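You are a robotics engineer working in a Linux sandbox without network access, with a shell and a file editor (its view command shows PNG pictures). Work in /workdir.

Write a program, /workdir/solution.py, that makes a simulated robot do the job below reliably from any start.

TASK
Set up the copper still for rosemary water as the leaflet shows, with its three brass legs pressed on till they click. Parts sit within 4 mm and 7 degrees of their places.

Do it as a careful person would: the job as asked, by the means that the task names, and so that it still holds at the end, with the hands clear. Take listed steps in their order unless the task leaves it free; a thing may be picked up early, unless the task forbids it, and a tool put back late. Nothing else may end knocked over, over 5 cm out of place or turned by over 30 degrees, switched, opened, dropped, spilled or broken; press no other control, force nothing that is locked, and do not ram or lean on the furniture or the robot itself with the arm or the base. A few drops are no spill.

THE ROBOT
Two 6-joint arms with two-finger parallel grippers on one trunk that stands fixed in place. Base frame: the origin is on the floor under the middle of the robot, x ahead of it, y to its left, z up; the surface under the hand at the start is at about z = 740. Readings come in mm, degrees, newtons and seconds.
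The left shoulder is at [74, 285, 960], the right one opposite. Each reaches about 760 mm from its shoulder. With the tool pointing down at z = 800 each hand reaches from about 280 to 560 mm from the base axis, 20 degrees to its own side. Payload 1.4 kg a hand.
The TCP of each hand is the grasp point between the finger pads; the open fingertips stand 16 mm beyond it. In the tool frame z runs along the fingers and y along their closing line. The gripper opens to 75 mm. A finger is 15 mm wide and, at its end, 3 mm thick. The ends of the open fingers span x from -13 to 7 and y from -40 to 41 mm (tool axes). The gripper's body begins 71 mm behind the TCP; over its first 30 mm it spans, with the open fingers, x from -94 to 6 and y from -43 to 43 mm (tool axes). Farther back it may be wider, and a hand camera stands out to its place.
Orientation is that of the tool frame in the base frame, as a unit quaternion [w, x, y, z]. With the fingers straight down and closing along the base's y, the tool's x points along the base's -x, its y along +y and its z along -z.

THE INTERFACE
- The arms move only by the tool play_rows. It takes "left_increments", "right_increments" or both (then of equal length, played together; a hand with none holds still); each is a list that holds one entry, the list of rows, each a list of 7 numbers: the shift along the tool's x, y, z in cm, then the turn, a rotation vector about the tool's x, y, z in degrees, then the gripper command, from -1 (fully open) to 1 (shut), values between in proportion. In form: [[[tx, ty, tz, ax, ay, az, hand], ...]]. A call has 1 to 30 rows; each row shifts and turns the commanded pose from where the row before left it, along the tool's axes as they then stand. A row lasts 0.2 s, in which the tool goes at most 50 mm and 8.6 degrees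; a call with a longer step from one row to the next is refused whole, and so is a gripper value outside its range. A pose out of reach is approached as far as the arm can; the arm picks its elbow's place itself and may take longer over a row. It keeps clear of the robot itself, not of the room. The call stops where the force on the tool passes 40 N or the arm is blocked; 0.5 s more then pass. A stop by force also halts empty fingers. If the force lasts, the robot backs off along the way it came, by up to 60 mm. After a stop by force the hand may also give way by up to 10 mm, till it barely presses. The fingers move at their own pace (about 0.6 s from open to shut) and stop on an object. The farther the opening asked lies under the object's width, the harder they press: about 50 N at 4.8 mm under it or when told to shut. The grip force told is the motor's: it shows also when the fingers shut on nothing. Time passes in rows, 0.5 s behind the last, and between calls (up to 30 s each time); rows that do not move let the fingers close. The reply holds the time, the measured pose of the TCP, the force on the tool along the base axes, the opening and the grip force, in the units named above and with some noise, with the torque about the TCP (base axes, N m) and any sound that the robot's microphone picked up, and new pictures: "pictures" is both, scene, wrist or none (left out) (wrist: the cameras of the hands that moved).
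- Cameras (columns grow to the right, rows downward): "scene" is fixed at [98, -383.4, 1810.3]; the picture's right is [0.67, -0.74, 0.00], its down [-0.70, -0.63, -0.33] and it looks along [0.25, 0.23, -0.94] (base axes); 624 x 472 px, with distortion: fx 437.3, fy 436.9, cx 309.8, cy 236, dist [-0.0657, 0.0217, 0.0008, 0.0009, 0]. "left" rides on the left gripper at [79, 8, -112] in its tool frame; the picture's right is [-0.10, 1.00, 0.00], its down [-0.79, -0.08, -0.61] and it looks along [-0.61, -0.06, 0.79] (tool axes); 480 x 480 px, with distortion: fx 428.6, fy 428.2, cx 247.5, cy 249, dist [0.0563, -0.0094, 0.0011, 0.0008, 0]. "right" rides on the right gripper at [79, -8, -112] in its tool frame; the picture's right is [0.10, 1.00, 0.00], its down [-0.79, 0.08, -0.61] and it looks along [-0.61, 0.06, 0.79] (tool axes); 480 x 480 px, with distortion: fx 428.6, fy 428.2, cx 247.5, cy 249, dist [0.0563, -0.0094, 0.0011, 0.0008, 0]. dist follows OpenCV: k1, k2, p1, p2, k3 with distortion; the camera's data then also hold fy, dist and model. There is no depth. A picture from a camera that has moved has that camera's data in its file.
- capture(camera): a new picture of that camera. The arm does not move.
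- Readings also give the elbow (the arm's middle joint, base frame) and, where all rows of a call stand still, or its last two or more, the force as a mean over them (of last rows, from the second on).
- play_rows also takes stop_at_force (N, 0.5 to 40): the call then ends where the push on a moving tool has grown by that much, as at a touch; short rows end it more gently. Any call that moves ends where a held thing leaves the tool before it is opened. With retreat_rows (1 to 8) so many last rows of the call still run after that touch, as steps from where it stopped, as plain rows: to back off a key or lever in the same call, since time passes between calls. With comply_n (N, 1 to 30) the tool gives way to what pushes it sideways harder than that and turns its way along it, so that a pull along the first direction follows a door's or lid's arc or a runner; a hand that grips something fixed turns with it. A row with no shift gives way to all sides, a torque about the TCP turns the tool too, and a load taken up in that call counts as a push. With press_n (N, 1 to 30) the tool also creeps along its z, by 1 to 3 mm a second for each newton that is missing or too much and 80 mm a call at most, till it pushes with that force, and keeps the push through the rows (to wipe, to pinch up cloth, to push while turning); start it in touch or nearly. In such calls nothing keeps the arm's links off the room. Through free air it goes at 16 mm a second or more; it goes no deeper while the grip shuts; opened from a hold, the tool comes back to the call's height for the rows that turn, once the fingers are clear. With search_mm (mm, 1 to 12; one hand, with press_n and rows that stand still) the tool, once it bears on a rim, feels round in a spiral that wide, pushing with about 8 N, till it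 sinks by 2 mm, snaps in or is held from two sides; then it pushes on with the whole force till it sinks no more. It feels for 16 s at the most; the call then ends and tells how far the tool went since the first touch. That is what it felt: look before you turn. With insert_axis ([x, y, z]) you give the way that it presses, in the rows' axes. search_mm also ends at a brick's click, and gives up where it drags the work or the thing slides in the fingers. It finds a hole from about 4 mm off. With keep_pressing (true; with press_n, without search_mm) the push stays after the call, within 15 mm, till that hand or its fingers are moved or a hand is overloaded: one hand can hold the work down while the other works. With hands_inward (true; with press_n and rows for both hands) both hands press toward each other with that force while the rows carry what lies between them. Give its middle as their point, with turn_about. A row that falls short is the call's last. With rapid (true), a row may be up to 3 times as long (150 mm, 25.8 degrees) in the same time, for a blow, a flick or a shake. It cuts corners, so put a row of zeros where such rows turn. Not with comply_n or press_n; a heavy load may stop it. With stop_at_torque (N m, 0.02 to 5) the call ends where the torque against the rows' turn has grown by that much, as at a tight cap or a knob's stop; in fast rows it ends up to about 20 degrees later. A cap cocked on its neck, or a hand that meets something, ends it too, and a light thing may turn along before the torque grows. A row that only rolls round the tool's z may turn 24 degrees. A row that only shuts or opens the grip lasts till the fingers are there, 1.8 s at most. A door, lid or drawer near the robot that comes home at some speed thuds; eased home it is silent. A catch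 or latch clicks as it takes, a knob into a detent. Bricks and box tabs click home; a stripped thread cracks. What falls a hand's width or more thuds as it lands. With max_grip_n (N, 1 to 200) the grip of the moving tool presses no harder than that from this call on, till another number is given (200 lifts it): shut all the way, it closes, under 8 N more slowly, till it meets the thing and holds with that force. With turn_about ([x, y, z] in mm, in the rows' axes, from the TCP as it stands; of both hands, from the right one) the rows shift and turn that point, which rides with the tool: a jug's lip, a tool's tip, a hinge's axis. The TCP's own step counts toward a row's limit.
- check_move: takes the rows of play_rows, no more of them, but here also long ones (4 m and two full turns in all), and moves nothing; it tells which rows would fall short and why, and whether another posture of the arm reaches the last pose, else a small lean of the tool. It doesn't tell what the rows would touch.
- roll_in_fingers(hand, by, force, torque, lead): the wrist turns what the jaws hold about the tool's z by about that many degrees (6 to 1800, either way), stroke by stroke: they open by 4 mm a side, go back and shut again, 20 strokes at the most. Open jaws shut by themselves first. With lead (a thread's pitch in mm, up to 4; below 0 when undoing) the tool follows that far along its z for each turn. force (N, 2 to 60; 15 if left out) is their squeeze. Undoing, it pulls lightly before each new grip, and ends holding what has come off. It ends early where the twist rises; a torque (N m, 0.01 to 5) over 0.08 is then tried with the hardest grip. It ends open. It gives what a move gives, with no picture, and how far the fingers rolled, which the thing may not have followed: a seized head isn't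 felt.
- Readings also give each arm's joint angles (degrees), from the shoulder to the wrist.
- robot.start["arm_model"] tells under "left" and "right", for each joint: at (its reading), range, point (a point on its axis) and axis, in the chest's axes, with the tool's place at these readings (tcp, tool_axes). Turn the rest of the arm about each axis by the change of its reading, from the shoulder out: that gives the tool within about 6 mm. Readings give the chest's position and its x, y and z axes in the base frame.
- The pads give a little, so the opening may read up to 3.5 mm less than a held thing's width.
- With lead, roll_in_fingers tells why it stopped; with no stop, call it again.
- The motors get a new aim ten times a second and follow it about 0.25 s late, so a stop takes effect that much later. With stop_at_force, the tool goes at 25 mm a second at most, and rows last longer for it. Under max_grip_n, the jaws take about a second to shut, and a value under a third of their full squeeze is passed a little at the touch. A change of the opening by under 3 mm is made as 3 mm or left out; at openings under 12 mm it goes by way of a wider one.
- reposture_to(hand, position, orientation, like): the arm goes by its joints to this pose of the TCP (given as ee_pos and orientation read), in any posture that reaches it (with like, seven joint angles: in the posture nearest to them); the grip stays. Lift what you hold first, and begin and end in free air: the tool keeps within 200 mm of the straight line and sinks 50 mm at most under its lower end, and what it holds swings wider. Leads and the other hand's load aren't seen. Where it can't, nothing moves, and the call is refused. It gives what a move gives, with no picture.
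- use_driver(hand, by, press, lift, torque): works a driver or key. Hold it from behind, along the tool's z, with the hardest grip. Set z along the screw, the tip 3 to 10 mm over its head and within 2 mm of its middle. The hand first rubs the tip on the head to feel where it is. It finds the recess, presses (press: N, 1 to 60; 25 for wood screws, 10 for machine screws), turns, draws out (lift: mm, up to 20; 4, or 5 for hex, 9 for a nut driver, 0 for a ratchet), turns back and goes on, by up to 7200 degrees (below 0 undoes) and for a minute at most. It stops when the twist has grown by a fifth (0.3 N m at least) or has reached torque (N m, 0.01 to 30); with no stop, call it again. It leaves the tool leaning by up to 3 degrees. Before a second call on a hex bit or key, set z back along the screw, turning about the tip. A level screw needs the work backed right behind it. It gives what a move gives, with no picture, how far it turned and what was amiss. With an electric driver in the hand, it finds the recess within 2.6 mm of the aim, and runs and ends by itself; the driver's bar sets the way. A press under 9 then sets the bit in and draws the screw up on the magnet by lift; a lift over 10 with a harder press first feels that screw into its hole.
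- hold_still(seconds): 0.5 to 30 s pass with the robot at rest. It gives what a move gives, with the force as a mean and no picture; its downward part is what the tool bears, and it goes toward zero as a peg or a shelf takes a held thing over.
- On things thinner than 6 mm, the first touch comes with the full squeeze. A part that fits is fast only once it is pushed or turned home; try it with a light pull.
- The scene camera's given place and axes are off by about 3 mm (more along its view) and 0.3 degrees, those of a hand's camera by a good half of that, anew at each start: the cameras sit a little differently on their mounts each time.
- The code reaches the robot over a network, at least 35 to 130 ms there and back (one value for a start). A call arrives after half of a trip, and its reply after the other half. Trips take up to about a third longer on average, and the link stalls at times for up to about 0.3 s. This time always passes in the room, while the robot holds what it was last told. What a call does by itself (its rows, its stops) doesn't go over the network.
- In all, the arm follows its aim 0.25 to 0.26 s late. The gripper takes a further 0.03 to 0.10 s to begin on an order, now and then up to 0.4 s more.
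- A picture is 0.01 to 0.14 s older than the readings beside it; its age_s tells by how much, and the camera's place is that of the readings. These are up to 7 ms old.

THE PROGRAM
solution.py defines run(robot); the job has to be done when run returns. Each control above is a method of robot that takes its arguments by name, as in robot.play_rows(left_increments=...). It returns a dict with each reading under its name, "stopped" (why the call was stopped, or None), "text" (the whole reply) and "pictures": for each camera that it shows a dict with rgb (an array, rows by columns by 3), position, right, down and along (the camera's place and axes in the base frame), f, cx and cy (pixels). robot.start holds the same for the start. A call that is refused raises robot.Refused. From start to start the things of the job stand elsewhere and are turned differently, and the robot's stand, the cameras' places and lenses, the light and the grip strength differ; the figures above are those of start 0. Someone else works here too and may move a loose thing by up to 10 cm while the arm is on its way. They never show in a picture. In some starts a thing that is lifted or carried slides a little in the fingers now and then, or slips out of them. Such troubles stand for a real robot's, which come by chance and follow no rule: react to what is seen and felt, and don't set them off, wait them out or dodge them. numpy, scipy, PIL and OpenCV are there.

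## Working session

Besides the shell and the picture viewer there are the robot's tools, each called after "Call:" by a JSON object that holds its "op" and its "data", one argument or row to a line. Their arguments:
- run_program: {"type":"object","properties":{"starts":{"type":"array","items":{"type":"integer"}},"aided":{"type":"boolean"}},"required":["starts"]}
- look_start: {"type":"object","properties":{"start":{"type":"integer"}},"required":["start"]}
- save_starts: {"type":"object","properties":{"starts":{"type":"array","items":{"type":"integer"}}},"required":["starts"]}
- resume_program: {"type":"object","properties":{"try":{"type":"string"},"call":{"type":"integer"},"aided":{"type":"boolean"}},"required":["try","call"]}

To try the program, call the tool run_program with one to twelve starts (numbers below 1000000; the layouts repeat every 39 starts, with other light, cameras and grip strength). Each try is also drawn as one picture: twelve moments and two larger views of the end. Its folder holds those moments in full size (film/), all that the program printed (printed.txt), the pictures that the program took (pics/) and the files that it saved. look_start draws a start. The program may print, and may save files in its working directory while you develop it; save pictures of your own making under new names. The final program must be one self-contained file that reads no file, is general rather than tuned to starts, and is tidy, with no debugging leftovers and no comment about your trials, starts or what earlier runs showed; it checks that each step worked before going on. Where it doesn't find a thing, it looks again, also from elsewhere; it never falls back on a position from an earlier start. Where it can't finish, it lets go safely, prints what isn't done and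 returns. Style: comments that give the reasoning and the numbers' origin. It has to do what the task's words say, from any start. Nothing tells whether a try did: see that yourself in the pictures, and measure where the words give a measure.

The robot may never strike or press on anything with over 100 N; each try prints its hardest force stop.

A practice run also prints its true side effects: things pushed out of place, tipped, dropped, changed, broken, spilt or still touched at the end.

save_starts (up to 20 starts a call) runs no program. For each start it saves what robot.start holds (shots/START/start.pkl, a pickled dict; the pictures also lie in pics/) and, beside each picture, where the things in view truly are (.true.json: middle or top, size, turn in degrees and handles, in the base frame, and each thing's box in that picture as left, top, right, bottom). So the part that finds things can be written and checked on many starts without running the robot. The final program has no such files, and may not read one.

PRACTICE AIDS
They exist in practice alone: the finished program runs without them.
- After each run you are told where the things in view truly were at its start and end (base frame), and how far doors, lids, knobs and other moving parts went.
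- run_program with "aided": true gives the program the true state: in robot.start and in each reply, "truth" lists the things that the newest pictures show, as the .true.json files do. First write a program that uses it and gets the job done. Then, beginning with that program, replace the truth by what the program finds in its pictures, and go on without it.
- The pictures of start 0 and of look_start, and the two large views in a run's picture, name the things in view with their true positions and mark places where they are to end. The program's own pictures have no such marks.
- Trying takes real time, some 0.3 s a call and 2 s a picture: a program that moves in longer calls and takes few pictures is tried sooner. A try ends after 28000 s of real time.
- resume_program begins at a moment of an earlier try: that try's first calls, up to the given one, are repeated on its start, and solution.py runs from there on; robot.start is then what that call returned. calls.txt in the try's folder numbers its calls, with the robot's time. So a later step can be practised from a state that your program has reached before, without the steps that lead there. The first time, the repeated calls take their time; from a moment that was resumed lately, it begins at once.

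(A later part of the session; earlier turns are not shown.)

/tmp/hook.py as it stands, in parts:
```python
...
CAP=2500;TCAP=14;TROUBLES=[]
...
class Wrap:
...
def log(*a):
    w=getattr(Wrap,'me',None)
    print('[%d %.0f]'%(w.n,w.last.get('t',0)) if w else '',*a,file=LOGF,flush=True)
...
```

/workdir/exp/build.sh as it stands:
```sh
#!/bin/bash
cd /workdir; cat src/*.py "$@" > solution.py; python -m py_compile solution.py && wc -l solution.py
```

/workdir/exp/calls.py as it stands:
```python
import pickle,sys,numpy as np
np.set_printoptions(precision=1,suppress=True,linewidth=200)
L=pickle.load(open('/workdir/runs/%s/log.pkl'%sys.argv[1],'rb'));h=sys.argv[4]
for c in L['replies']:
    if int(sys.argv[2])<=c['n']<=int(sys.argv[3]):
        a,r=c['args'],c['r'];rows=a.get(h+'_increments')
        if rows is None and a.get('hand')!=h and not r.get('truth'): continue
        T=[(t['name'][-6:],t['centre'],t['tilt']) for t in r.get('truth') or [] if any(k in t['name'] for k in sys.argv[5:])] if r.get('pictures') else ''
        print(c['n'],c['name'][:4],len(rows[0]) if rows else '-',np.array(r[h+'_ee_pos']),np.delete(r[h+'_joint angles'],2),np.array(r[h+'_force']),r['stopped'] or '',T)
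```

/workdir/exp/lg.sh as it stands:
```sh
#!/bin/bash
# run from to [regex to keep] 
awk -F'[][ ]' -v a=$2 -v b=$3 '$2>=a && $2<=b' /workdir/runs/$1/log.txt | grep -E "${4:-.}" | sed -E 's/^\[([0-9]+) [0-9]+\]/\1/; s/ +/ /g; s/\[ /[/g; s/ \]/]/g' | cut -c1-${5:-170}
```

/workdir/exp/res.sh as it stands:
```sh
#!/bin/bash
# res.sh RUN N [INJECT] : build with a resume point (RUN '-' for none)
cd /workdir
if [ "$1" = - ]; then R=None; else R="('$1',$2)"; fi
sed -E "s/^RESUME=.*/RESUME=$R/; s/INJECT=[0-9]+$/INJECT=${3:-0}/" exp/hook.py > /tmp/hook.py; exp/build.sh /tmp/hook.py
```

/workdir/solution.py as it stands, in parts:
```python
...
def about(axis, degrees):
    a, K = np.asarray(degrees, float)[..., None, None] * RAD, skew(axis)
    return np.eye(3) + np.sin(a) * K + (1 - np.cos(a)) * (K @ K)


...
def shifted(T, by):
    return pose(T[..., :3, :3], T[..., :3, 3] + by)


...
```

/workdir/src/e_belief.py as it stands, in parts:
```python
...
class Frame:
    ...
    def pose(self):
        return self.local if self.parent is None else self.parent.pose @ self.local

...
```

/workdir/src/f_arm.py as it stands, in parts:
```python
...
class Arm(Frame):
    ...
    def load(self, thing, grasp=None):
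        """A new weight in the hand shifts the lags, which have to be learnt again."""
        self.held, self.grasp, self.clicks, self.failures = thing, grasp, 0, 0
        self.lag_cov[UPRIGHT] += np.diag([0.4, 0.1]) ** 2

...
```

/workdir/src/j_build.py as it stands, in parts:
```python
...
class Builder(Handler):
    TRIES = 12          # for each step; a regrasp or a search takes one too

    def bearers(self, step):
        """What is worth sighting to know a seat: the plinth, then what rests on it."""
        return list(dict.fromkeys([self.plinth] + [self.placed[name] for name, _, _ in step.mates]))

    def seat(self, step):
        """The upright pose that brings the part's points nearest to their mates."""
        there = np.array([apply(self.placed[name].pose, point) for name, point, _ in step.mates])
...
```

```bash
cd /workdir; sed -i 's/    TRIES = 12          # for each step/    TRIES = 16          # for each step/' src/j_build.py; ls runs/039_start214/state_* | head -20 | tr '\n' ' '; cat >> exp/hook.py <<'E'
MOVE=None
_place=Builder.place
def _pl(self,arm,step):
    global MOVE,CAP
    if MOVE:
        self.plinth.local=shifted(self.plinth.local@pose(about(Z,MOVE[2])),np.r_[MOVE[:2],0]);log('MOVED plinth belief',MOVE);MOVE=None;CAP=Wrap.me.n+170
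    return _place(self,arm,step)
Builder.place=_pl
E
cat src/e_belief.py; N=$(ls runs/039_start214/state_* | sed 's/.*state_//; s/.pkl//' | sort -n | head -1); echo $N; exp/res.sh 039_start214 $N; sed -i 's/^MOVE=None/MOVE=(45,-70,8)/' solution.py
```

```text
runs/039_start214/state_1034.pkl runs/039_start214/state_212.pkl runs/039_start214/state_261.pkl runs/039_start214/state_312.pkl runs/039_start214/state_357.pkl runs/039_start214/state_412.pkl runs/039_start214/state_456.pkl runs/039_start214/state_517.pkl runs/039_start214/state_569.pkl runs/039_start214/state_619.pkl runs/039_start214/state_670.pkl runs/039_start214/state_728.pkl runs/039_start214/state_774.pkl runs/039_start214/state_819.pkl runs/039_start214/state_870.pkl runs/039_start214/state_979.pkl 

# ----------------------------------------------------------------------------------------------
# What is known: one Kalman filter over the errors of both arms, their cameras and all things.
# The readings are off by degrees, but by a few fixed causes, which sightings of the plinth reveal.
# ----------------------------------------------------------------------------------------------
class Belief:
    def __init__(self):
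        self.cov, self.members = np.zeros((0, 0)), []

    def add(self, member, spread):
        self.members.append(member)
        self.cov = block_diag(self.cov, np.diag(np.square(spread)))
        return np.arange(len(self.cov) - len(spread), len(self.cov))

    def relation(self, seen, viewer, offset=np.eye(4)):
        """The matrix from all errors to the step of `seen` against `viewer`, and its covariance."""
        G = adjoint(inv(seen.pose @ offset)) @ (seen.jacobian() - viewer.jacobian())
        return G, G @ self.cov @ G.T + 1e-6 * np.eye(6)

    def learn(self, seen, viewer, found, information):
        """Take in that `seen` is now thought to be at `found` in the viewer's frame."""
        G, S = self.relation(seen, viewer)
        PG = self.cov @ G.T
        for _ in range(3):      # repeated, since a first correction of degrees is not quite linear
            errors = PG @ np.linalg.solve(S, gap(inv(viewer.pose) @ seen.pose, found))
            for member in self.members:
                member.absorb(errors[member.slots])
        self.cov -= PG @ np.linalg.solve(np.eye(6) + information @ S, information) @ PG.T
        self.cov = (self.cov + self.cov.T) / 2


class Frame:
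    """An uncertain pose that rides on a parent frame, or stands in the room (parent None)."""

    def __init__(self, belief, parent, local, spread):
        self.belief, self.parent, self.local = belief, parent, local
        self.slots = belief.add(self, spread)

    @property
    def pose(self):
        return self.local if self.parent is None else self.parent.pose @ self.local

    def jacobian(self):
        """The step of the room's frame that moves this one as each error does."""
        J = np.zeros((6, len(self.belief.cov))) if self.parent is None else self.parent.jacobian()
        J[:, self.slots] += adjoint(self.pose)
        return J

    def absorb(self, step):
        self.local = stepped(self.local, step)

    def doubt(self, spread, at=np.eye(4)):
        """It may have moved by about this step, counted in the frame `at` that rides on it."""
        A = adjoint(at) * spread
        self.belief.cov[np.ix_(self.slots, self.slots)] += A @ A.T

    def reset(self, parent, local, spread, at=np.eye(4)):
        self.parent, self.local = parent, local
        self.belief.cov[self.slots], self.belief.cov[:, self.slots] = 0, 0
        self.doubt(spread, at)

    def expect(self, T, spread):
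        """Take in that it must lie within about this step of T."""
        information = np.diag(np.square(spread, dtype=float) ** -1)
        prior = np.linalg.inv(self.belief.relation(self, self.parent)[1])
        step = np.linalg.solve(information + prior, information @ gap(self.pose, T))
        self.belief.learn(self, self.parent, stepped(self.local, step), information)

    def attach(self, parent):
        """From now on ride on `parent`, staying where it is."""
        F = np.eye(len(self.belief.cov))
        F[self.slots] = self.belief.relation(self, parent)[0]
        self.belief.cov = F @ self.belief.cov @ F.T
        self.parent, self.local = parent, inv(parent.pose) @ self.pose
212
2579 solution.py
```

Call:
{"op": "resume_program", "data": {
  "try": "039_start214",
  "call": 212,
  "aided": true
}}

```text
start 214: the program ran to its end; ended at 916 s after 167 calls; force stops 0; side effects: st boiler is still touched; picture: runs/041_start214/film.png
truly, at the start (base frame, mm): still plinth middle [443.0, -40.0, 764.0], turned -90.0 degrees; copper boiler middle [503.0, 182.0, 783.0], turned -90.0 degrees; red seal middle [388.0, 185.0, 753.0], turned -90.0 degrees; copper column middle [448.0, 389.0, 771.0], turned 15.0 degrees; herb basket middle [296.0, 192.0, 780.0], turned -90.0 degrees; red seal middle [560.0, 321.0, 753.0], turned -62.0 degrees; copper dome middle [449.0, 299.0, 779.0], turned 170.0 degrees; blue bottle middle [251.0, -263.0, 775.0], turned 4.0 degrees; drip cone middle [339.0, -410.0, 764.0], turned 149.0 degrees; cooler cradle middle [500.0, -272.0, 756.0], turned -90.0 degrees; copper cooler middle [533.0, -451.0, 776.0], turned 141.0 degrees; copper coil middle [398.0, -455.0, 787.0], turned 80.0 degrees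; arched pipe middle [303.0, -40.0, 785.0], turned -90.0 degrees; dial thermometer middle [318.0, -467.0, 755.0], turned -123.0 degrees; brass leg middle [383.0, -230.0, 798.0], turned -90.0 degrees; brass leg middle [383.0, -276.0, 798.0], turned -90.0 degrees
truly, at the end (base frame, mm): still plinth middle [443.0, -40.0, 764.0], turned -90.0 degrees; copper boiler middle [438.0, -16.0, 812.0], turned -134.0 degrees; red seal middle [388.0, 185.0, 753.0], turned -90.0 degrees; copper column middle [448.0, 389.0, 771.0], turned 15.0 degrees; herb basket middle [296.0, 192.0, 780.0], turned -90.0 degrees; red seal middle [560.0, 321.0, 753.0], turned -62.0 degrees; copper dome middle [449.0, 299.0, 779.0], turned 170.0 degrees; blue bottle middle [251.0, -263.0, 775.0], turned 4.0 degrees; drip cone middle [339.0, -410.0, 764.0], turned 149.0 degrees; cooler cradle middle [500.0, -272.0, 756.0], turned -90.0 degrees; copper cooler middle [533.0, -451.0, 776.0], turned 141.0 degrees; dial thermometer middle [318.0, -467.0, 755.0], turned -123.0 degrees; brass leg middle [383.0, -230.0, 798.0], turned -90.0 degrees; still kit board middle [408.0, -40.0, 754.0], turned -90.0 degrees; still leaflet middle [692.0, -173.0, 873.0], turned -90.0 degrees
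boiler: the boiler cannot be seated as it is held
  at 235
boiler: the plinth is not where it was
  at 282
boiler: the right arm stopped: out of reach
  at 319
boiler: the right arm stopped: out of reach
  at 324
boiler: the right arm stopped: out of reach
  at 329
boiler: the right arm stopped: out of reach
  at 334
boiler: the right arm stopped: out of reach
  at 339
boiler: the right arm stopped: out of reach
  at 344
boiler: the right arm stopped: out of reach
  at 349
boiler: the right arm stopped: out of reach
  at 354
boiler: the right arm stopped: out of reach
  at 359
boiler: the right arm stopped: out of reach
  at 364
boiler: the right arm stopped: out of reach
  at 369
boiler: the right arm stopped: out of reach
  at 374
boiler: the right arm stopped: out of reach
  at 379
FAILED boiler RuntimeError('dev cap')
```

```bash
cd /workdir; exp/lg.sh 041_start214 212 330 '.' 150 | head -120; python exp/calls.py 041_start214 305 330 right | cut -c1-220
```

```text
212 plan boiler 6.41 left 10 50 0 False [499.39 187.6 781.24]
217 see l plinth q 0.71 e 0.77 n 128 chi 1 [-0.1 0.6 -0.2 0.1 0. 0.]
217 see l boiler q 0.67 e 0.71 n 306 chi 1 [-0.9 1.6 1.4 -0.1 -0. 0.1]
217 see l dome q 0.69 e 0.72 n 27 chi 1 [0.7 0.9 0.4 -0.8 -1.1 0.]
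221 see l boiler q 0.69 e 0.72 n 308 chi 4 [1. 0.5 -0.6 0.2 -0.3 0.]
224 see l boiler q 0.62 e 0.66 n 317 chi 1 [-0.6 0.3 0. 0.1 0.1 0.]
224 reach [0.75 -0.93 0.61]
227 see l boiler q 0.65 e 0.69 n 309 chi 0 [-0.6 0.4 0.4 0.2 0.2 -0.]
227 MOVED plinth belief (45, -70, 8)
231 see l boiler q 0.76 e 0.78 n 305 chi 0 [-0.2 -0.1 0.1 -0.1 0.1 0.1]
235 see l boiler q 0.68 e 0.71 n 304 chi 0 [0.5 -0.4 -0.3 0.1 -0.1 0.]
235 TROUBLE the boiler cannot be seated as it is held
235 plan boiler 9.29 right 50 50 5 False [281.21 306.06 784.01]
241 see r boiler q 0.80 e 0.82 n 303 chi 3 [1.9 0.7 -0.7 0. -0.1 -0.]
241 see r herb basket q 0.72 e 0.80 n 29 chi 1 [0.1 -1. -0.4 -1.5 1.8 -0.]
245 see r boiler q 0.82 e 0.83 n 314 chi 1 [0.3 0.4 -0.2 -0. 0.1 0.4]
248 see r boiler q 0.82 e 0.83 n 314 chi 1 [0.1 -0.5 -0.7 -0.1 0. -0.]
248 reach [1.49 -0.14 -1.53]
251 see r boiler q 0.80 e 0.82 n 314 chi 0 [0. 0. 0.1 -0. -0. -0.]
251 reach [0.1 0.36 -0.63]
254 see r boiler q 0.81 e 0.83 n 298 chi 0 [-0.2 0.4 0.3 0.3 -0.2 -0.1]
259 see r boiler q 0.83 e 0.84 n 297 chi 0 [0. 0.1 -0. 0.1 -0.1 -0.]
263 see l plinth q 0.12 e 0.19 n 354 chi 1 [0.1 -0.7 -0.9 -0.1 0.1 -0.]
263 see l plinth q 0.11 e 0.17 n 379 chi 3 [-9.8 -3.9 -0.2 -0. -0. 0.9]
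263 see l boiler q 0.77 e 0.78 n 241 chi 0 [0.5 -0.2 0.6 -0.2 -0.5 0.]
267 see l plinth q 0.11 e 0.17 n 337 chi 2 [0.2 1.2 1. 0.2 -0.1 0.]
267 see l plinth q 0.12 e 0.19 n 357 chi 3 [5.4 -0.5 -1.6 -0.2 0.1 0.2]
267 see l boiler q 0.75 e 0.76 n 242 chi 0 [0.2 -0.2 -0.3 -0.2 -0.2 0.]
273 see r plinth q 0.06 e 0.13 n 27 chi 0 [-0.1 0.2 0.2 0. 0. 0.]
273 see r boiler q 0.80 e 0.81 n 298 chi 1 [-0.6 0.5 0.1 0.4 0.6 -0.1]
274 see l plinth q 0.11 e 0.16 n 236 chi 1 [-0.2 -0.1 -0.5 -0. 0.1 0.]
274 see l plinth q 0.12 e 0.18 n 241 chi 2 [3.5 -3.3 -1.1 -0.1 0.1 -1.6]
274 see l boiler q 0.78 e 0.78 n 240 chi 4 [0.6 0.7 1. -0. -0.1 0.]
274 hover boiler [-0.91 -1.3 -0.7] -1.46 1.19 [2.89 11.26 0.81] [1, 2, 3]
280 see r plinth q 0.07 e 0.14 n 25 chi 0 [0.1 0.4 0.4 0.1 0. -0.]
280 see r boiler q 0.80 e 0.81 n 299 chi 0 [-0.1 -0.2 0. -0. 0. -0.1]
281 see l plinth q 0.09 e 0.14 n 236 chi 0 [0.1 -0.1 -0.4 -0. 0. 0.]
281 see l plinth q 0.11 e 0.17 n 247 chi 3 [2.4 -5.1 -1.1 -0.1 0.1 -0.5]
281 see l boiler q 0.74 e 0.75 n 247 chi 1 [0.1 0.6 0.1 0.1 -0.1 -0.]
282 TROUBLE the plinth is not where it was
288 see l plinth q 0.06 e 0.10 n 504 chi 0 [0.2 -0. 0.3 0. -0. -0.1]
288 see l plinth q 0.07 e 0.12 n 512 chi 7 [6.9 -12.3 -1.1 -0.2 0.1 -0.8]
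292 see l plinth q 0.13 e 0.18 n 502 chi 1 [-0.3 0. -0.5 -0.1 0.1 -0.]
292 see l plinth q 0.14 e 0.19 n 505 chi 2 [-5.2 6.1 -0.4 -0. 0. 1.7]
296 see l plinth q 0.05 e 0.09 n 520 chi 2 [0.8 -0.2 0.8 0. -0. -0.]
296 see l plinth q 0.07 e 0.12 n 509 chi 5 [9.1 1.3 -0.4 0. 0.1 4.5]
300 see r plinth q 0.03 e 0.14 n 211 chi 7 [58.9 106.5 0.1 0. 0. -13.4]
300 see r plinth q 0.07 e 0.20 n 87 chi 4 [84.1 33.2 -0. -0. -0. -12.7]
300 see r boiler q 0.77 e 0.78 n 298 chi 0 [-0.1 -0.2 0.1 0. 0. -0.]
306 see l plinth q 0.31 e 0.41 n 485 chi 5 [-76.1 -23.1 0.5 0. 0.1 1.5]
306 see l plinth q 0.31 e 0.41 n 484 chi 5 [-76. -23. 0.6 0. 0.1 1.5]
306 see l boiler q 0.76 e 0.77 n 260 chi 9 [0.2 -2.4 -3.4 -0.4 0. -0.1]
310 see l plinth q 0.35 e 0.42 n 468 chi 6 [-76. -26.8 1.7 0.2 -0. -2.]
310 see l plinth q 0.35 e 0.43 n 437 chi 7 [-77.4 -11.5 2.3 0.2 -0.2 11.1]
310 see l boiler q 0.71 e 0.72 n 265 chi 5 [-0.3 -1.4 -2. -0.6 -0. -0.]
319 TROUBLE the right arm stopped: out of reach
324 TROUBLE the right arm stopped: out of reach
329 TROUBLE the right arm stopped: out of reach
305 repo - [484.8 -64.1 863.6] [ 30.5  24.  116.3 -10.4  95.2   3.7] [ 0.1 -0.6 -0.5]  
306 play - [484.7 -64.1 863.5] [ 30.5  24.  116.3 -10.4  95.2   3.7] [ 0.9 -0.8 -0.6]  []
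307 play - [484.7 -63.9 863.4] [ 30.5  24.  116.3 -10.4  95.2   3.7] [-0.4 -0.3 -0.5]  
308 play - [484.4 -63.9 863. ] [ 30.5  24.  116.3 -10.4  95.2   3.7] [-0.6 -0.8 -0.8]  
309 repo - [484.3 -63.9 862.9] [ 30.6  24.  116.4 -10.4  95.2   3.7] [-0.2  0.1 -1. ]  
310 play - [484.2 -63.9 862.6] [ 30.6  24.  116.4 -10.4  95.2   3.7] [-0.5  0.1 -0.4]  []
311 play 23 [488.7 -61.3 867.5] [ 30.6  24.2 114.9  -9.4  95.3   3.8] [-0.5 -1.5 -4.3]  
312 play 3 [446.9   1.2 867.2] [ 38.3  24.2 115.   -9.4  92.    3.6] [ 4.3 -6.5 -2.4]  
313 play 4 [446.7  -1.7 866. ] [ 39.2  24.2 115.   -8.9  95.4   3. ] [ 5.  -6.  -3.1]  
314 play 4 [444.2  -5.  862.5] [ 40.4  24.4 115.1  -8.   99.7   4.8] [  4.8 -10.9  -2.7]  
315 play 3 [441.1  -3.  860.6] [ 40.5  24.4 115.3  -7.9  98.8   4.8] [ 8.3 -9.1 -3. ]  
316 play 4 [437.4  -4.9 857.7] [ 40.9  24.5 115.2  -6.8 100.1   6.3] [  8.3 -10.5  -2.6]  
317 play 4 [434.5 -11.5 855.6] [ 42.4  24.5 115.4  -5.4 106.4  10.3] [ 10.5 -11.6  -4.3]  
318 play 3 [432.5 -10.4 854.4] [ 42.5  24.5 115.5  -5.4 105.9  10.4] [ 12.7 -12.7  -4.1]  
320 play 6 [432.6 -10.4 854.1] [ 42.5  24.5 115.5  -5.4 105.9  10.4] [  9.3 -13.4  -2.7]  
321 play 9 [432.5 -10.3 854.1] [ 42.5  24.5 115.5  -5.4 105.9  10.4] [  9.4 -12.6  -3.2]  
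323 play 11 [432.3 -10.1 854.1] [ 42.5  24.6 115.5  -5.4 105.9  10.4] [  9.7 -13.9  -3.7]  
325 play 6 [432.3  -9.9 854. ] [ 42.5  24.6 115.5  -5.4 105.9  10.4] [  9.4 -13.6  -2.9]  
326 play 11 [432.2  -9.9 854. ] [ 42.5  24.6 115.5  -5.4 105.9  10.4] [ 10.2 -14.2  -3.3]  
328 play 19 [431.8  -9.4 853.9] [ 42.6  24.6 115.5  -5.4 105.9  10.4] [ 10.5 -12.5  -3.4]  
330 play 6 [431.8  -9.3 853.9] [ 42.6  24.6 115.5  -5.4 105.9  10.4] [ 10.4 -12.6  -2.4]  
```

```bash
cd /workdir; python - <<'E'
import pickle,glob,re,numpy as np
L=pickle.load(open('runs/041_start214/log.pkl','rb'))
for x in L['replies']:
    if x['n'] in (317,318,319,320,321,322,323): print(x['n'],x['name'],x['r']['stopped'],x['r']['text'][:330].replace('\n',' '))
E
grep -hE "see . plinth" runs/0{29,30,31,32,39,40}_*/log.txt | awk '{for(i=1;i<=NF;i++){if($i=="q")q=$(i+1); if($i=="n")n=$(i+1)}; c=substr($1,2)+0; if(c>200 && n>=42){t++; if(q<0.23)l++; if(q<0.23&&n>150)m++}} END{print t,l,m}'; grep -E "see . plinth q 0.([01]|2[012])" runs/0{29,30,31,32,39,40}_*/log.txt | awk '{n=0;for(i=1;i<=NF;i++){if($i=="n")n=$(i+1)}; split($1,a,"["); if(n>=42 && a[2]>200) print}' | cut -c1-110 | head -30; grep -c "out of reach" runs/0{29,30,31,32,39,40}_*/log.txt | grep -v ":0"
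```

```text
317 play_rows None t: 775.1 left_ee_pos: [386.9, 42.8, 814.7] left_orientation: [0.38, 0.372, 0.827, -0.179] left_force: [-6.6, 8.2, 0.1] left_moment: [-1.41, -0.93, -0.5] left_gripper_width: 74.8 left_finger_force: 0.1 left_joint angles: [34.6, 20.8, 0.0, 136.3, -25.8, 78.7, -8.7] left_elbow: [154.0, 235.1, 1206.9] right_ee_pos: [434.5, -11.5, 85
318 play_rows None t: 776.3 left_ee_pos: [385.2, 43.2, 814.0] left_orientation: [0.377, 0.374, 0.828, -0.18] left_force: [-5.7, 8.8, 0.9] left_moment: [-1.49, -0.93, -0.58] left_gripper_width: 74.8 left_finger_force: 0.0 left_joint angles: [34.6, 20.7, 0.0, 136.4, -25.5, 78.4, -8.9] left_elbow: [153.1, 236.1, 1207.0] right_ee_pos: [432.5, -10.4, 8
320 play_rows None t: 778.1 left_ee_pos: [385.1, 43.4, 813.9] left_orientation: [0.377, 0.374, 0.828, -0.18] left_force: [-6.6, 9.5, 2.5] left_mean force: [-6.43, 8.89, 1.32] left_moment: [-1.43, -0.93, -0.56] left_gripper_width: 74.8 left_finger_force: 0.1 left_joint angles: [34.6, 20.7, 0.0, 136.4, -25.5, 78.4, -8.9] left_elbow: [153.1, 236.1, 1
321 play_rows None t: 778.9 left_ee_pos: [385.0, 43.4, 813.9] left_orientation: [0.377, 0.375, 0.827, -0.181] left_force: [-6.3, 9.1, 0.8] left_moment: [-1.43, -0.97, -0.55] left_gripper_width: 74.8 left_finger_force: 0.1 left_joint angles: [34.6, 20.7, 0.0, 136.4, -25.5, 78.4, -8.9] left_elbow: [153.1, 236.1, 1207.0] right_ee_pos: [432.5, -10.3, 
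323 play_rows None t: 782.4 left_ee_pos: [384.8, 43.7, 813.9] left_orientation: [0.377, 0.375, 0.827, -0.181] left_force: [-6.5, 8.8, 1.5] left_moment: [-1.43, -0.92, -0.56] left_gripper_width: 74.8 left_finger_force: 0.1 left_joint angles: [34.5, 20.7, 0.0, 136.5, -25.5, 78.4, -8.9] left_elbow: [153.1, 236.1, 1207.0] right_ee_pos: [432.3, -10.1, 
6636 29 8
runs/030_start28/log.txt:[852 1621]   see r plinth q 0.16 e 0.35 n 111 chi 1 [ 2.9  2.6 -0.1 -0.  -0.   2.7]
runs/030_start29/log.txt:[830 1639]   see r plinth q 0.22 e 0.37 n 101 chi 1 [ 2.4  1.9 -0.1 -0.  -0.   2.5]
runs/031_start201/log.txt:[846 1703]   see r plinth q 0.20 e 0.33 n 89 chi 1 [ 3.5  1.9 -0.2 -0.  -0.   2.2]
runs/032_start209/log.txt:[1008 1990]   see r plinth q 0.18 e 0.35 n 132 chi 2 [ 3.   3.2 -0.2 -0.  -0.   2.6]
runs/032_start210/log.txt:[989 2006]   see r plinth q 0.04 e 0.15 n 60 chi 2 [ 0.  -4.7 -0.1 -0.  -0.   3.8]
runs/032_start210/log.txt:[1004 2046]   see r plinth q 0.05 e 0.18 n 105 chi 7 [-0.  -8.1 -0.2 -0.1 -0.   6.4]
runs/032_start210/log.txt:[1004 2046]   see r plinth q 0.09 e 0.21 n 88 chi 7 [12.6 -9.8 -0.5 -0.1 -0.1 -0.8]
runs/032_start210/log.txt:[1014 2078]   see r plinth q 0.04 e 0.15 n 103 chi 1 [-0.3 -2.9  0.2  0.   0.   2.5]
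runs/032_start210/log.txt:[1014 2078]   see r plinth q 0.09 e 0.21 n 88 chi 7 [ 10.9 -12.3  -0.2  -0.   -0.   
runs/032_start210/log.txt:[1026 2113]   see r plinth q 0.03 e 0.17 n 87 chi 1 [-0.  -3.1 -0.1 -0.1 -0.   2.4]
runs/032_start210/log.txt:[1026 2113]   see r plinth q 0.08 e 0.21 n 90 chi 9 [  7.3 -15.1  -0.3  -0.1  -0.1  
runs/032_start210/log.txt:[1033 2129]   see r plinth q 0.10 e 0.25 n 48 chi 1 [ 0.5 -0.4 -0.3 -0.  -0.1  0.4]
runs/032_start211/log.txt:[1255 2493]   see r plinth q 0.22 e 0.38 n 154 chi 0 [ 0.1 -0.1 -0.1 -0.  -0.   0. ]
runs/032_start211/log.txt:[1255 2493]   see r plinth q 0.20 e 0.34 n 151 chi 4 [-1.5 10.4  0.1  0.   0.   2.7]
runs/032_start211/log.txt:[1357 2747]   see r plinth q 0.21 e 0.37 n 149 chi 0 [ 0.3  0.1  0.   0.  -0.  -0. ]
runs/032_start211/log.txt:[1357 2747]   see r plinth q 0.20 e 0.37 n 152 chi 0 [ 0.3  0.1  0.  -0.  -0.   0.1]
runs/032_start211/log.txt:[1419 2912]   see r plinth q 0.20 e 0.35 n 150 chi 1 [ 0.6 -0.3 -0.3 -0.1 -0.1 -0. ]
runs/032_start211/log.txt:[1419 2912]   see r plinth q 0.18 e 0.31 n 150 chi 4 [-0.9 10.1  0.1  0.   0.   2.8]
runs/039_start216/log.txt:[209 534]   see r plinth q 0.22 e 0.40 n 47 chi 7 [ 2.3 -0.2 -2.7 -0.1 -0.4 -0.1]
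runs/039_start222/log.txt:[501 1125]   see r plinth q 0.07 e 0.11 n 86 chi 2 [-0.4 -4.2  0.   0.   0.  -3.4]
runs/039_start222/log.txt:[1092 2207]   see r plinth q 0.17 e 0.32 n 44 chi 1 [-0.8 -0.6  0.3 -0.   0.1  0.4]
runs/039_start223/log.txt:[769 1594]   see r plinth q 0.21 e 0.36 n 96 chi 2 [ 3.2  2.7 -0.2 -0.  -0.   2.8]
runs/039_start224/log.txt:[863 1702]   see r plinth q 0.22 e 0.37 n 161 chi 0 [3.8 0.2 0.  0.  0.  0.4]
runs/040_start227/log.txt:[508 1107]   see r plinth q 0.17 e 0.25 n 46 chi 2 [-0.9 -0.3 -0.4  0.   0.1 -0.1]
runs/040_start232/log.txt:[727 1490]   see r plinth q 0.22 e 0.38 n 189 chi 3 [-1.3 -0.6 -0.3  0.   0.1 -0.1]
runs/040_start232/log.txt:[727 1490]   see r plinth q 0.21 e 0.37 n 188 chi 0 [-1.3 -1.1 -0.3  0.   0.  -0.2]
runs/040_start234/log.txt:[1162 2474]   see r plinth q 0.15 e 0.48 n 163 chi 2 [ 0.1 -0.4 -0.4 -0.1  0.  -0.1]
runs/040_start234/log.txt:[1162 2474]   see r plinth q 0.15 e 0.49 n 163 chi 2 [ 0.7 -0.  -0.3 -0.2  0.1  0.4]
runs/040_start234/log.txt:[1167 2484]   see r plinth q 0.19 e 0.59 n 49 chi 0 [ 0.4  0.3 -0.2  0.  -0.1 -0. ]
runs/032_start206/log.txt:1
```

```bash
cd /workdir && ls && wc -l src/* && cat exp/final.sh && cat exp/res.sh && diff -r old/src_040 src
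```

```text
__pycache__
exp
geo.py
old
pics
runs
shots
solution.py
src
start0
v
   182 src/a_kin.py
   247 src/b_shape.py
   154 src/c_parts.py
   273 src/d_pic.py
   136 src/d_search.py
    75 src/e_belief.py
   264 src/f_arm.py
   233 src/g_cell.py
   190 src/h_plan.py
   255 src/i_survey.py
   453 src/j_build.py
  2462 total
#!/bin/bash
cd /workdir; cat src/*.py | grep -v '^ *trace_(' > solution.py; python -m py_compile solution.py && wc -l solution.py
#!/bin/bash
# res.sh RUN N [INJECT] : build with a resume point (RUN '-' for none)
cd /workdir
if [ "$1" = - ]; then R=None; else R="('$1',$2)"; fi
sed -E "s/^RESUME=.*/RESUME=$R/; s/INJECT=[0-9]+$/INJECT=${3:-0}/" exp/hook.py > /tmp/hook.py; exp/build.sh /tmp/hook.py
diff -r old/src_040/c_parts.py src/c_parts.py
56a57
> # On the board: rings that hold the pipe, the cone, the thermometer and the coil, and pegs for the legs.
60c61,62
<                                                   (0, -350, 5, 10, 27))])
---
>                                                   (0, -350, 5, 10, 27))],
>                 *[Lathe((3.5, 8, MAT), (3.5, 20), (0, 20), at=on(-25, y), trust=0) for y in (-190, -236, -282)])
diff -r old/src_040/h_plan.py src/h_plan.py
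65c65,66
<         for pieces, weight, graze, keys in ((floor, 2, 2, q[:1]), (rest, 6, 0, q), (stand, 2, 0, read[:1])):
---
>         for pieces, weight, graze, keys in ((floor, 2, 2, q[:1]), ([(HOLDERS, self.board.pose)], 2, -1, q[:1]),
>                                             (rest, 6, 0, q), (stand, 2, 0, read[:1])):
diff -r old/src_040/j_build.py src/j_build.py
59c59
<             lead += 0.5 * miss
---
>             lead = np.clip(lead + 0.5 * miss, -4, 4)
281c281
<     TRIES = 12          # for each step; a regrasp or a search takes one too
---
>     TRIES = 16          # for each step; a regrasp or a search takes one too
```

```bash
cd /workdir && cat src/i_survey*
```

```text
# ----------------------------------------------------------------------------------------------
# Finding things: the plinth, then by it the arms' errors, then the board, then the parts.
# ----------------------------------------------------------------------------------------------
def novelty(directions, known, most):
    """Degrees from each direction to the nearest known one; more than `most` is no better."""
    return np.minimum(angle(directions[:, None], np.array(known)).min(1), most)


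class Surveyor(Planner):
    def view(self, arm, target, wish=lambda sight, q: 0):
        """Look down at a point from high enough to pass over whatever is not known yet."""
        self.park(self.other(arm))
        choices = self.viewpoint(arm, target, (290, 340, 400, 470), (40, 50, 60, 70, 80), lambda sight, q: (
            wish(sight, q) + 3 * (1 - sight[:, 2]) + abs(q[:, 5]) / 100), (self.plinth,))
        if not self.visit(arm, choices):
            return []
        picture = arm.picture()
        if self.plinth:
            self.look(arm, self.plinth, picture=picture)
        return [View(picture, arm.camera.pose, self.fixed() * bool(self.board) + self.other(arm).body())]

    def find_plinth(self):
        """It stands level on the board, which fixes the room's height and upright for the filter."""
        self.things, self.plinth = [], None
        plinth = Thing(self.belief, PLINTH, np.eye(4), np.zeros(6))
        for (x, y), arm in itertools.product(((480, -40), (400, -120), (560, 60), (560, -160), (400, 120)), self.arms):
            target, along = np.r_[self.random.normal((x, y), 15), BOARD_TOP], np.zeros(3)
            for _ in range(3):      # once a part of it shows, look at its middle, with its length across the picture
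                fits = []
                for view in self.view(arm, target, lambda sight, q: 4 * abs(sight @ along)):
                    view.include([(TABLE_SHAPE, on(300, 0, BOARD_TOP))])
                    for _, T in sorted(view.guesses(PLINTH, lambda point: BOARD_TOP), key=lambda guess: -guess[0])[:6]:
                        plinth.reset(None, T, [20, 20, 0.3, 0.1, 0.1, 5])
                        fits.append((self.sight(arm, view.picture, plinth), T))
                fits = [fit for fit in fits if fit[0].quality > 0.5]
                if not fits:
                    break
                sighting, T = max(fits, key=lambda fit: fit[0].quality)
                # With one ring alone in view, it would fit as well turned half round that ring.
                rings = apply(sighting.pose, np.array([BIG_RING, SMALL_RING])[:, :3, 3])
                if sighting.quality > 0.62 and view.picture.clear(view.picture.project(rings)).all():
                    plinth.reset(None, T, [300, 300, 0.3, 0.1, 0.1, 50])    # the guess came from this same picture
                    self.accept(arm, plinth, sighting)
                    self.things, self.plinth, self.placed["plinth"] = [plinth], plinth, plinth
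                    return
                along, target = (arm.camera.pose @ sighting.pose)[:3, [0, 3]].T
        raise Trouble("the plinth is not to be seen")

    def calibrate(self, arm):
        """Six sightings of the plinth, from postures as unlike as may be, pin the arm's errors down."""
        def unlike(sight, q):
            return -norm((q[:, None] - postures) * [1.5, 1, 1, 1, 1, 0.7]).min(1) / 25 * (attempt > 0)

        postures, views, missed = [arm.joints], [], 0
        for attempt in range(20):
            self.park(self.other(arm))
            choices = self.viewpoint(arm, self.plinth.middle, (290, 350, 420), (35, 50, 65, 80), unlike,
                                     without=(self.plinth,), spins=(-35, 0, 35))
            if not self.visit(arm, choices):
                break
            postures.append(arm.joints)
            picture = arm.picture()
            sighting = self.sight(arm, picture, self.plinth)
            if sighting.quality > 0.6 and sighting.surprise < 50:
                self.accept(arm, self.plinth, sighting)
                views, missed = views + [View(picture, arm.camera.pose, self.other(arm).body())], 0
            elif (missed := missed + 1) % 3 == 0:       # an earlier fit was wrong, or the plinth was moved
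                self.belief.cov[arm.slots, arm.slots] += Arm.SPREADS.ravel() ** 2
                self.find_plinth()
                postures, views = [arm.joints], []
            if len(views) == 6:
                return views[2:]
        raise Trouble(f"the {arm.side} hand's camera does not make out the plinth")

    def find_board(self, views):
        """The rectangle of the board's size that holds the most of its colour; it lies square to the robot."""
        for arm, sign in zip(self.arms[::-1], (-1, 1)):
            for ahead in (-130, 20):
                views += self.view(arm, self.plinth.middle + [ahead, 380 * sign, 0])
        x, y = np.arange(100, 800, 4), np.arange(-700, 700, 4)
        points = np.stack(grid(x, y, [BOARD_TOP]), 1)
        votes, counts = np.zeros((2, len(points)))
        for view in views:
            at = apply(inv(view.camera), points)
            uv = view.picture.project(at)
            seen = view.picture.clear(uv) & (at[:, 2] > 50) & (norm(at) < 700)
            mat, table = (view.picture.likeness(np.full(len(uv), material), uv) for material in (MAT, TABLE))
            votes, counts = votes + seen * (mat - table), counts + seen
        size = (BOARD.shape.high[1::-1] / 2).round().astype(int) + 1
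        total = cv2.blur((votes / np.maximum(counts, 1)).reshape(len(x), len(y)), tuple(size), borderType=0)
        T = pose(p=points[total.argmax()] - 8 * Z)
        self.board = self.add(BOARD, T, [0.5, 0.5, 0.1, 0.02, 0.02, 0.1])
        cov = np.diag([8, 8, 0.3, 0.1, 0.1, 1.5]) ** 2
        self.board.local = agree(views, BOARD, T, [(PLINTH.shape, self.plinth.pose), (TABLE_SHAPE, T)], cov).pose
        for view in views:
            view.include(self.fixed())
        return views

    def cover(self, views, near, reach, aside):
        """More views, until they show all of the table within `reach` of a point."""
        cells = apply(self.board.pose, np.stack(grid(np.arange(-190, 290, 24), np.arange(-528, 529, 24), [35]), 1))
        cells = cells[(distance_to(self.fixed(), cells, 10) > 5) & (norm((cells - near)[:, :2]) < reach)]
        more = []
        while True:
            for view in views + more:
                cells = cells[~view.shows(cells)]
            if not len(cells):
                return more
            arm = self.arms[not np.any(cells[:, 1] > 0)]
            own = cells[(cells[:, 1] > 0) == (arm.side == "left")]
            crowd = norm(own[:, None] - own) < 110
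            target = own[crowd[crowd.sum(1).argmax()]].mean(0)
            target = own[norm(own - target).argmin()]
            toward = direction(heading(arm.parent.pose[:3, 3] - target) + aside, 55)
            more += self.view(arm, target, lambda sight, q: angle(sight, toward) / 15 * bool(aside))
            cells = cells[norm(cells - target) > 40]

    def steadiness(self, find):
        """How far to believe in a pose, since a part can look much alike in another: it neither floats nor
        sinks in, and it is tilted as on a bare floor, unless something holds it up."""
        points = apply(find.pose, find.kind.shape.corners[::3])
        gaps = distance_to(self.scene([thing for thing in self.loose() if overlapping(find, thing)]), points, 12)
        sunk = np.max(self.floor_at(points) - points[:, 2])
        askew = abs(angle(find.pose[:3, 2], Z) - find.kind.rest(find.pose))
        held = np.interp(gaps[points[:, 2] > points[:, 2].min() + 7].min(initial=12), (3, 7), (0.95, 0))
        within_reach = distance_to(self.surroundings(), points + 50 * Z, 1).max() > 0
        return (np.interp(gaps.min(), (3, 8), (1, 0.75)) * np.interp(sunk, (3.5, 9), (1, 0.7)) * within_reach
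                * max(np.interp(askew, (5, 18, 35), (1, 0.95, 0.75)), held))

    def match(self, views, kind, T, others=()):
        find = agree(views, kind, T, others)
        return Find(*np.multiply(find[:2], self.steadiness(find)), kind, find.pose)

    def search(self, views, kind):
        """The few places where a thing of this kind fits best."""
        # One attitude looks much like another in colour, so each way of resting gets its share of the fits.
        guesses = [(gain, T, view) for view in views for gain, T in view.guesses(kind, self.floor_at)]
        fits = [(self.match([view], kind, T), view)
                for _, T, view in best_of_each(guesses, lambda guess: kind.rest(guess[1]), 12)]
        distinct = []
        for find, view in sorted(fits, key=lambda fit: -fit[0].quality):
            if find.quality > 0.2 and not any(alike(find, other) for _, other, _ in distinct):
                distinct.append((find.quality, find, view))
        return [self.match([first] + [view for view in views if view is not first], kind, find.pose)
                for quality, find, first in best_of_each(distinct, lambda fit: kind.rest(fit[1].pose), 3)
                if quality > 0.6 * distinct[0][0]]

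    def choose(self, kinds, finds, least):
        """The best finds that do not contradict each other, one for each of the kinds at most."""
        chosen, finds = [], [find for find in finds if find.quality > least]
        for find in sorted(finds, key=lambda find: -find.quality):
            if (sum(other.kind is find.kind for other in chosen) < kinds.count(find.kind)
                    and all(other.evidence < find.evidence for other in rivals(find, finds))
                    and not any(overlapping(find, other) for other in chosen + self.loose())):
                chosen.append(find)
        return chosen

    def view_again(self, find, views, others):
        """From a new side, where none of the others is in the way."""
        target = apply(find.pose, find.kind.shape.centre)
        known = [unit(view.camera[:3, 3] - target) for view in views if view.shows(target[None])[0]] or [Z]
        around = [(other.kind.shape, shifted(other.pose, -target)) for other in others if other is not find]
        return self.view(self.arms[bool(target[1] < 0)], target, lambda sight, q: (
            2 * np.isfinite(trace(around, sight)[0]) - novelty(sight, known, 40) / 12))

    @staticmethod
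    def note(thing, T):
        """A find is good to about 2 mm and 3 degrees."""
        thing.reset(None, T, [2, 2, 1.5, 3, 3, thing.kind.folds], pose(p=thing.shape.centre))

    def identify(self, kinds, views):
        """Add the things of these kinds that the views show. Each gets one more look, an unsure one up to three."""
        finds, fresh, unsure = [], views, []
        for look in range(3):
            for kind in dict.fromkeys([find.kind for find in unsure] or kinds):
                finds += self.search(fresh, kind)
            likely, fresh = self.choose(kinds, finds, 0.3), []
            for find in sorted(unsure or likely, key=lambda find: find.pose[1, 3]):
                fresh += self.view_again(find, views + fresh, likely)
            views += fresh
            finds = [self.match(views[::-1], find.kind, find.pose, [
                (other.kind.shape, other.pose) for other in likely if not overlapping(find, other)])
                for find in finds if find.quality > 0.25]
            trace_("finds", *["%s %.2f/%.0f %s %.0f;" % (k.name, q, e, apply(T, k.shape.centre).round(), angle(T[:3, 2], Z)) for q, e, k, T in sorted(finds, key=lambda f: -f[0])[:30]])
            unsure = [find for find in self.choose(kinds, finds, 0.3) if find.quality < 0.48
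                      or any(other.evidence > 0.7 * find.evidence for other in rivals(find, finds))]
            if not unsure:
                break
        sure = self.choose(kinds, finds, 0.38)
        for _, _, kind, T in sure:
            self.note(self.add(kind, T, np.zeros(6)), T)
            kinds.remove(kind)
            for view in views:
                view.include([(kind.shape, T)])
        return bool(sure)

    def locate(self, kinds, near, views=()):
        """Search for things: round a point, then all over the table, then again from either side."""
        for arm in self.arms:
            self.park(arm)
        views = list(views)
        with self.avoiding([(UNSEEN, np.eye(4))]):
            for reach, aside in ((140, 0), (2000, 0), (2000, 50), (2000, -50))[len(kinds) > 2:]:
                if kinds:
                    views = views[-30:] + self.cover([] if aside else views, near, reach, aside)
                while kinds and self.identify(kinds, views):    # each thing found makes its neighbours plainer
                    pass

    def reconsider(self, thing, views):
        """Views from close by tell best how a thing lies. Gives whether that is otherwise than was thought."""
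        own = self.match(views, thing.kind, thing.pose)
        if thing.kind.lies and (own.quality < 0.55 or thing.kind.rest(own.pose)):
            for other in sorted(rivals(own, self.search(views, thing.kind)), key=lambda find: -find.evidence):
                if other.evidence > 1.15 * own.evidence + 5 and other.quality > max(own.quality, 0.38):
                    self.note(thing, other.pose)
                    return True
        return False

    def confirm(self, things):
        """Look at things from up to three sides. Gives those that were not found."""
        missing = [thing for thing in things if not thing.fast]
        for thing in things:
            sides = [Z]
            while thing in missing and len(sides) < 4:
                arms = sorted(self.arms, key=lambda arm: norm(arm.parent.pose[:3, 3] - thing.middle))
                arm = next((arm for arm in arms if not arm.held), arms[0])
                self.park(self.other(arm))
                if not self.visit(arm, self.viewpoint(
                        arm, thing.middle, (240, 300, 380), (20, 35, 50, 65, 80), without=(thing,),
                        wish=lambda sight, q: -novelty(sight, sides, 45) / 15)):
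                    break
                sides.append(unit(arm.camera.pose[:3, 3] - thing.middle))
                found = self.look(arm, *dict.fromkeys([self.plinth, *missing]))
                missing = [other for other in missing if not found.get(other)]
        return missing

    def follow_plinth(self):
        """It has been shifted, with all that is on it."""
        self.plinth.doubt([50, 50, 0, 0, 0, 15])
        with self.avoiding([(UNSEEN, on(0, 0, 160))]):
            for arm, aside in itertools.product(self.arms, (0, 80, -80)):
                views = self.view(arm, self.plinth.middle + aside * Y)
                if views and self.belief.relation(self.plinth, self.board)[1][0, 0] < 5 ** 2:
                    return
        raise Trouble("the plinth is not to be seen")

    def survey(self):
        self.board = None
        with self.avoiding([(UNSEEN, np.eye(4))]):
            self.find_plinth()
            views = self.find_board([view for arm in self.arms for view in self.calibrate(arm)])
        self.locate([step.kind for step in STEPS], self.plinth.middle, views)
        self.surveyed = True
```

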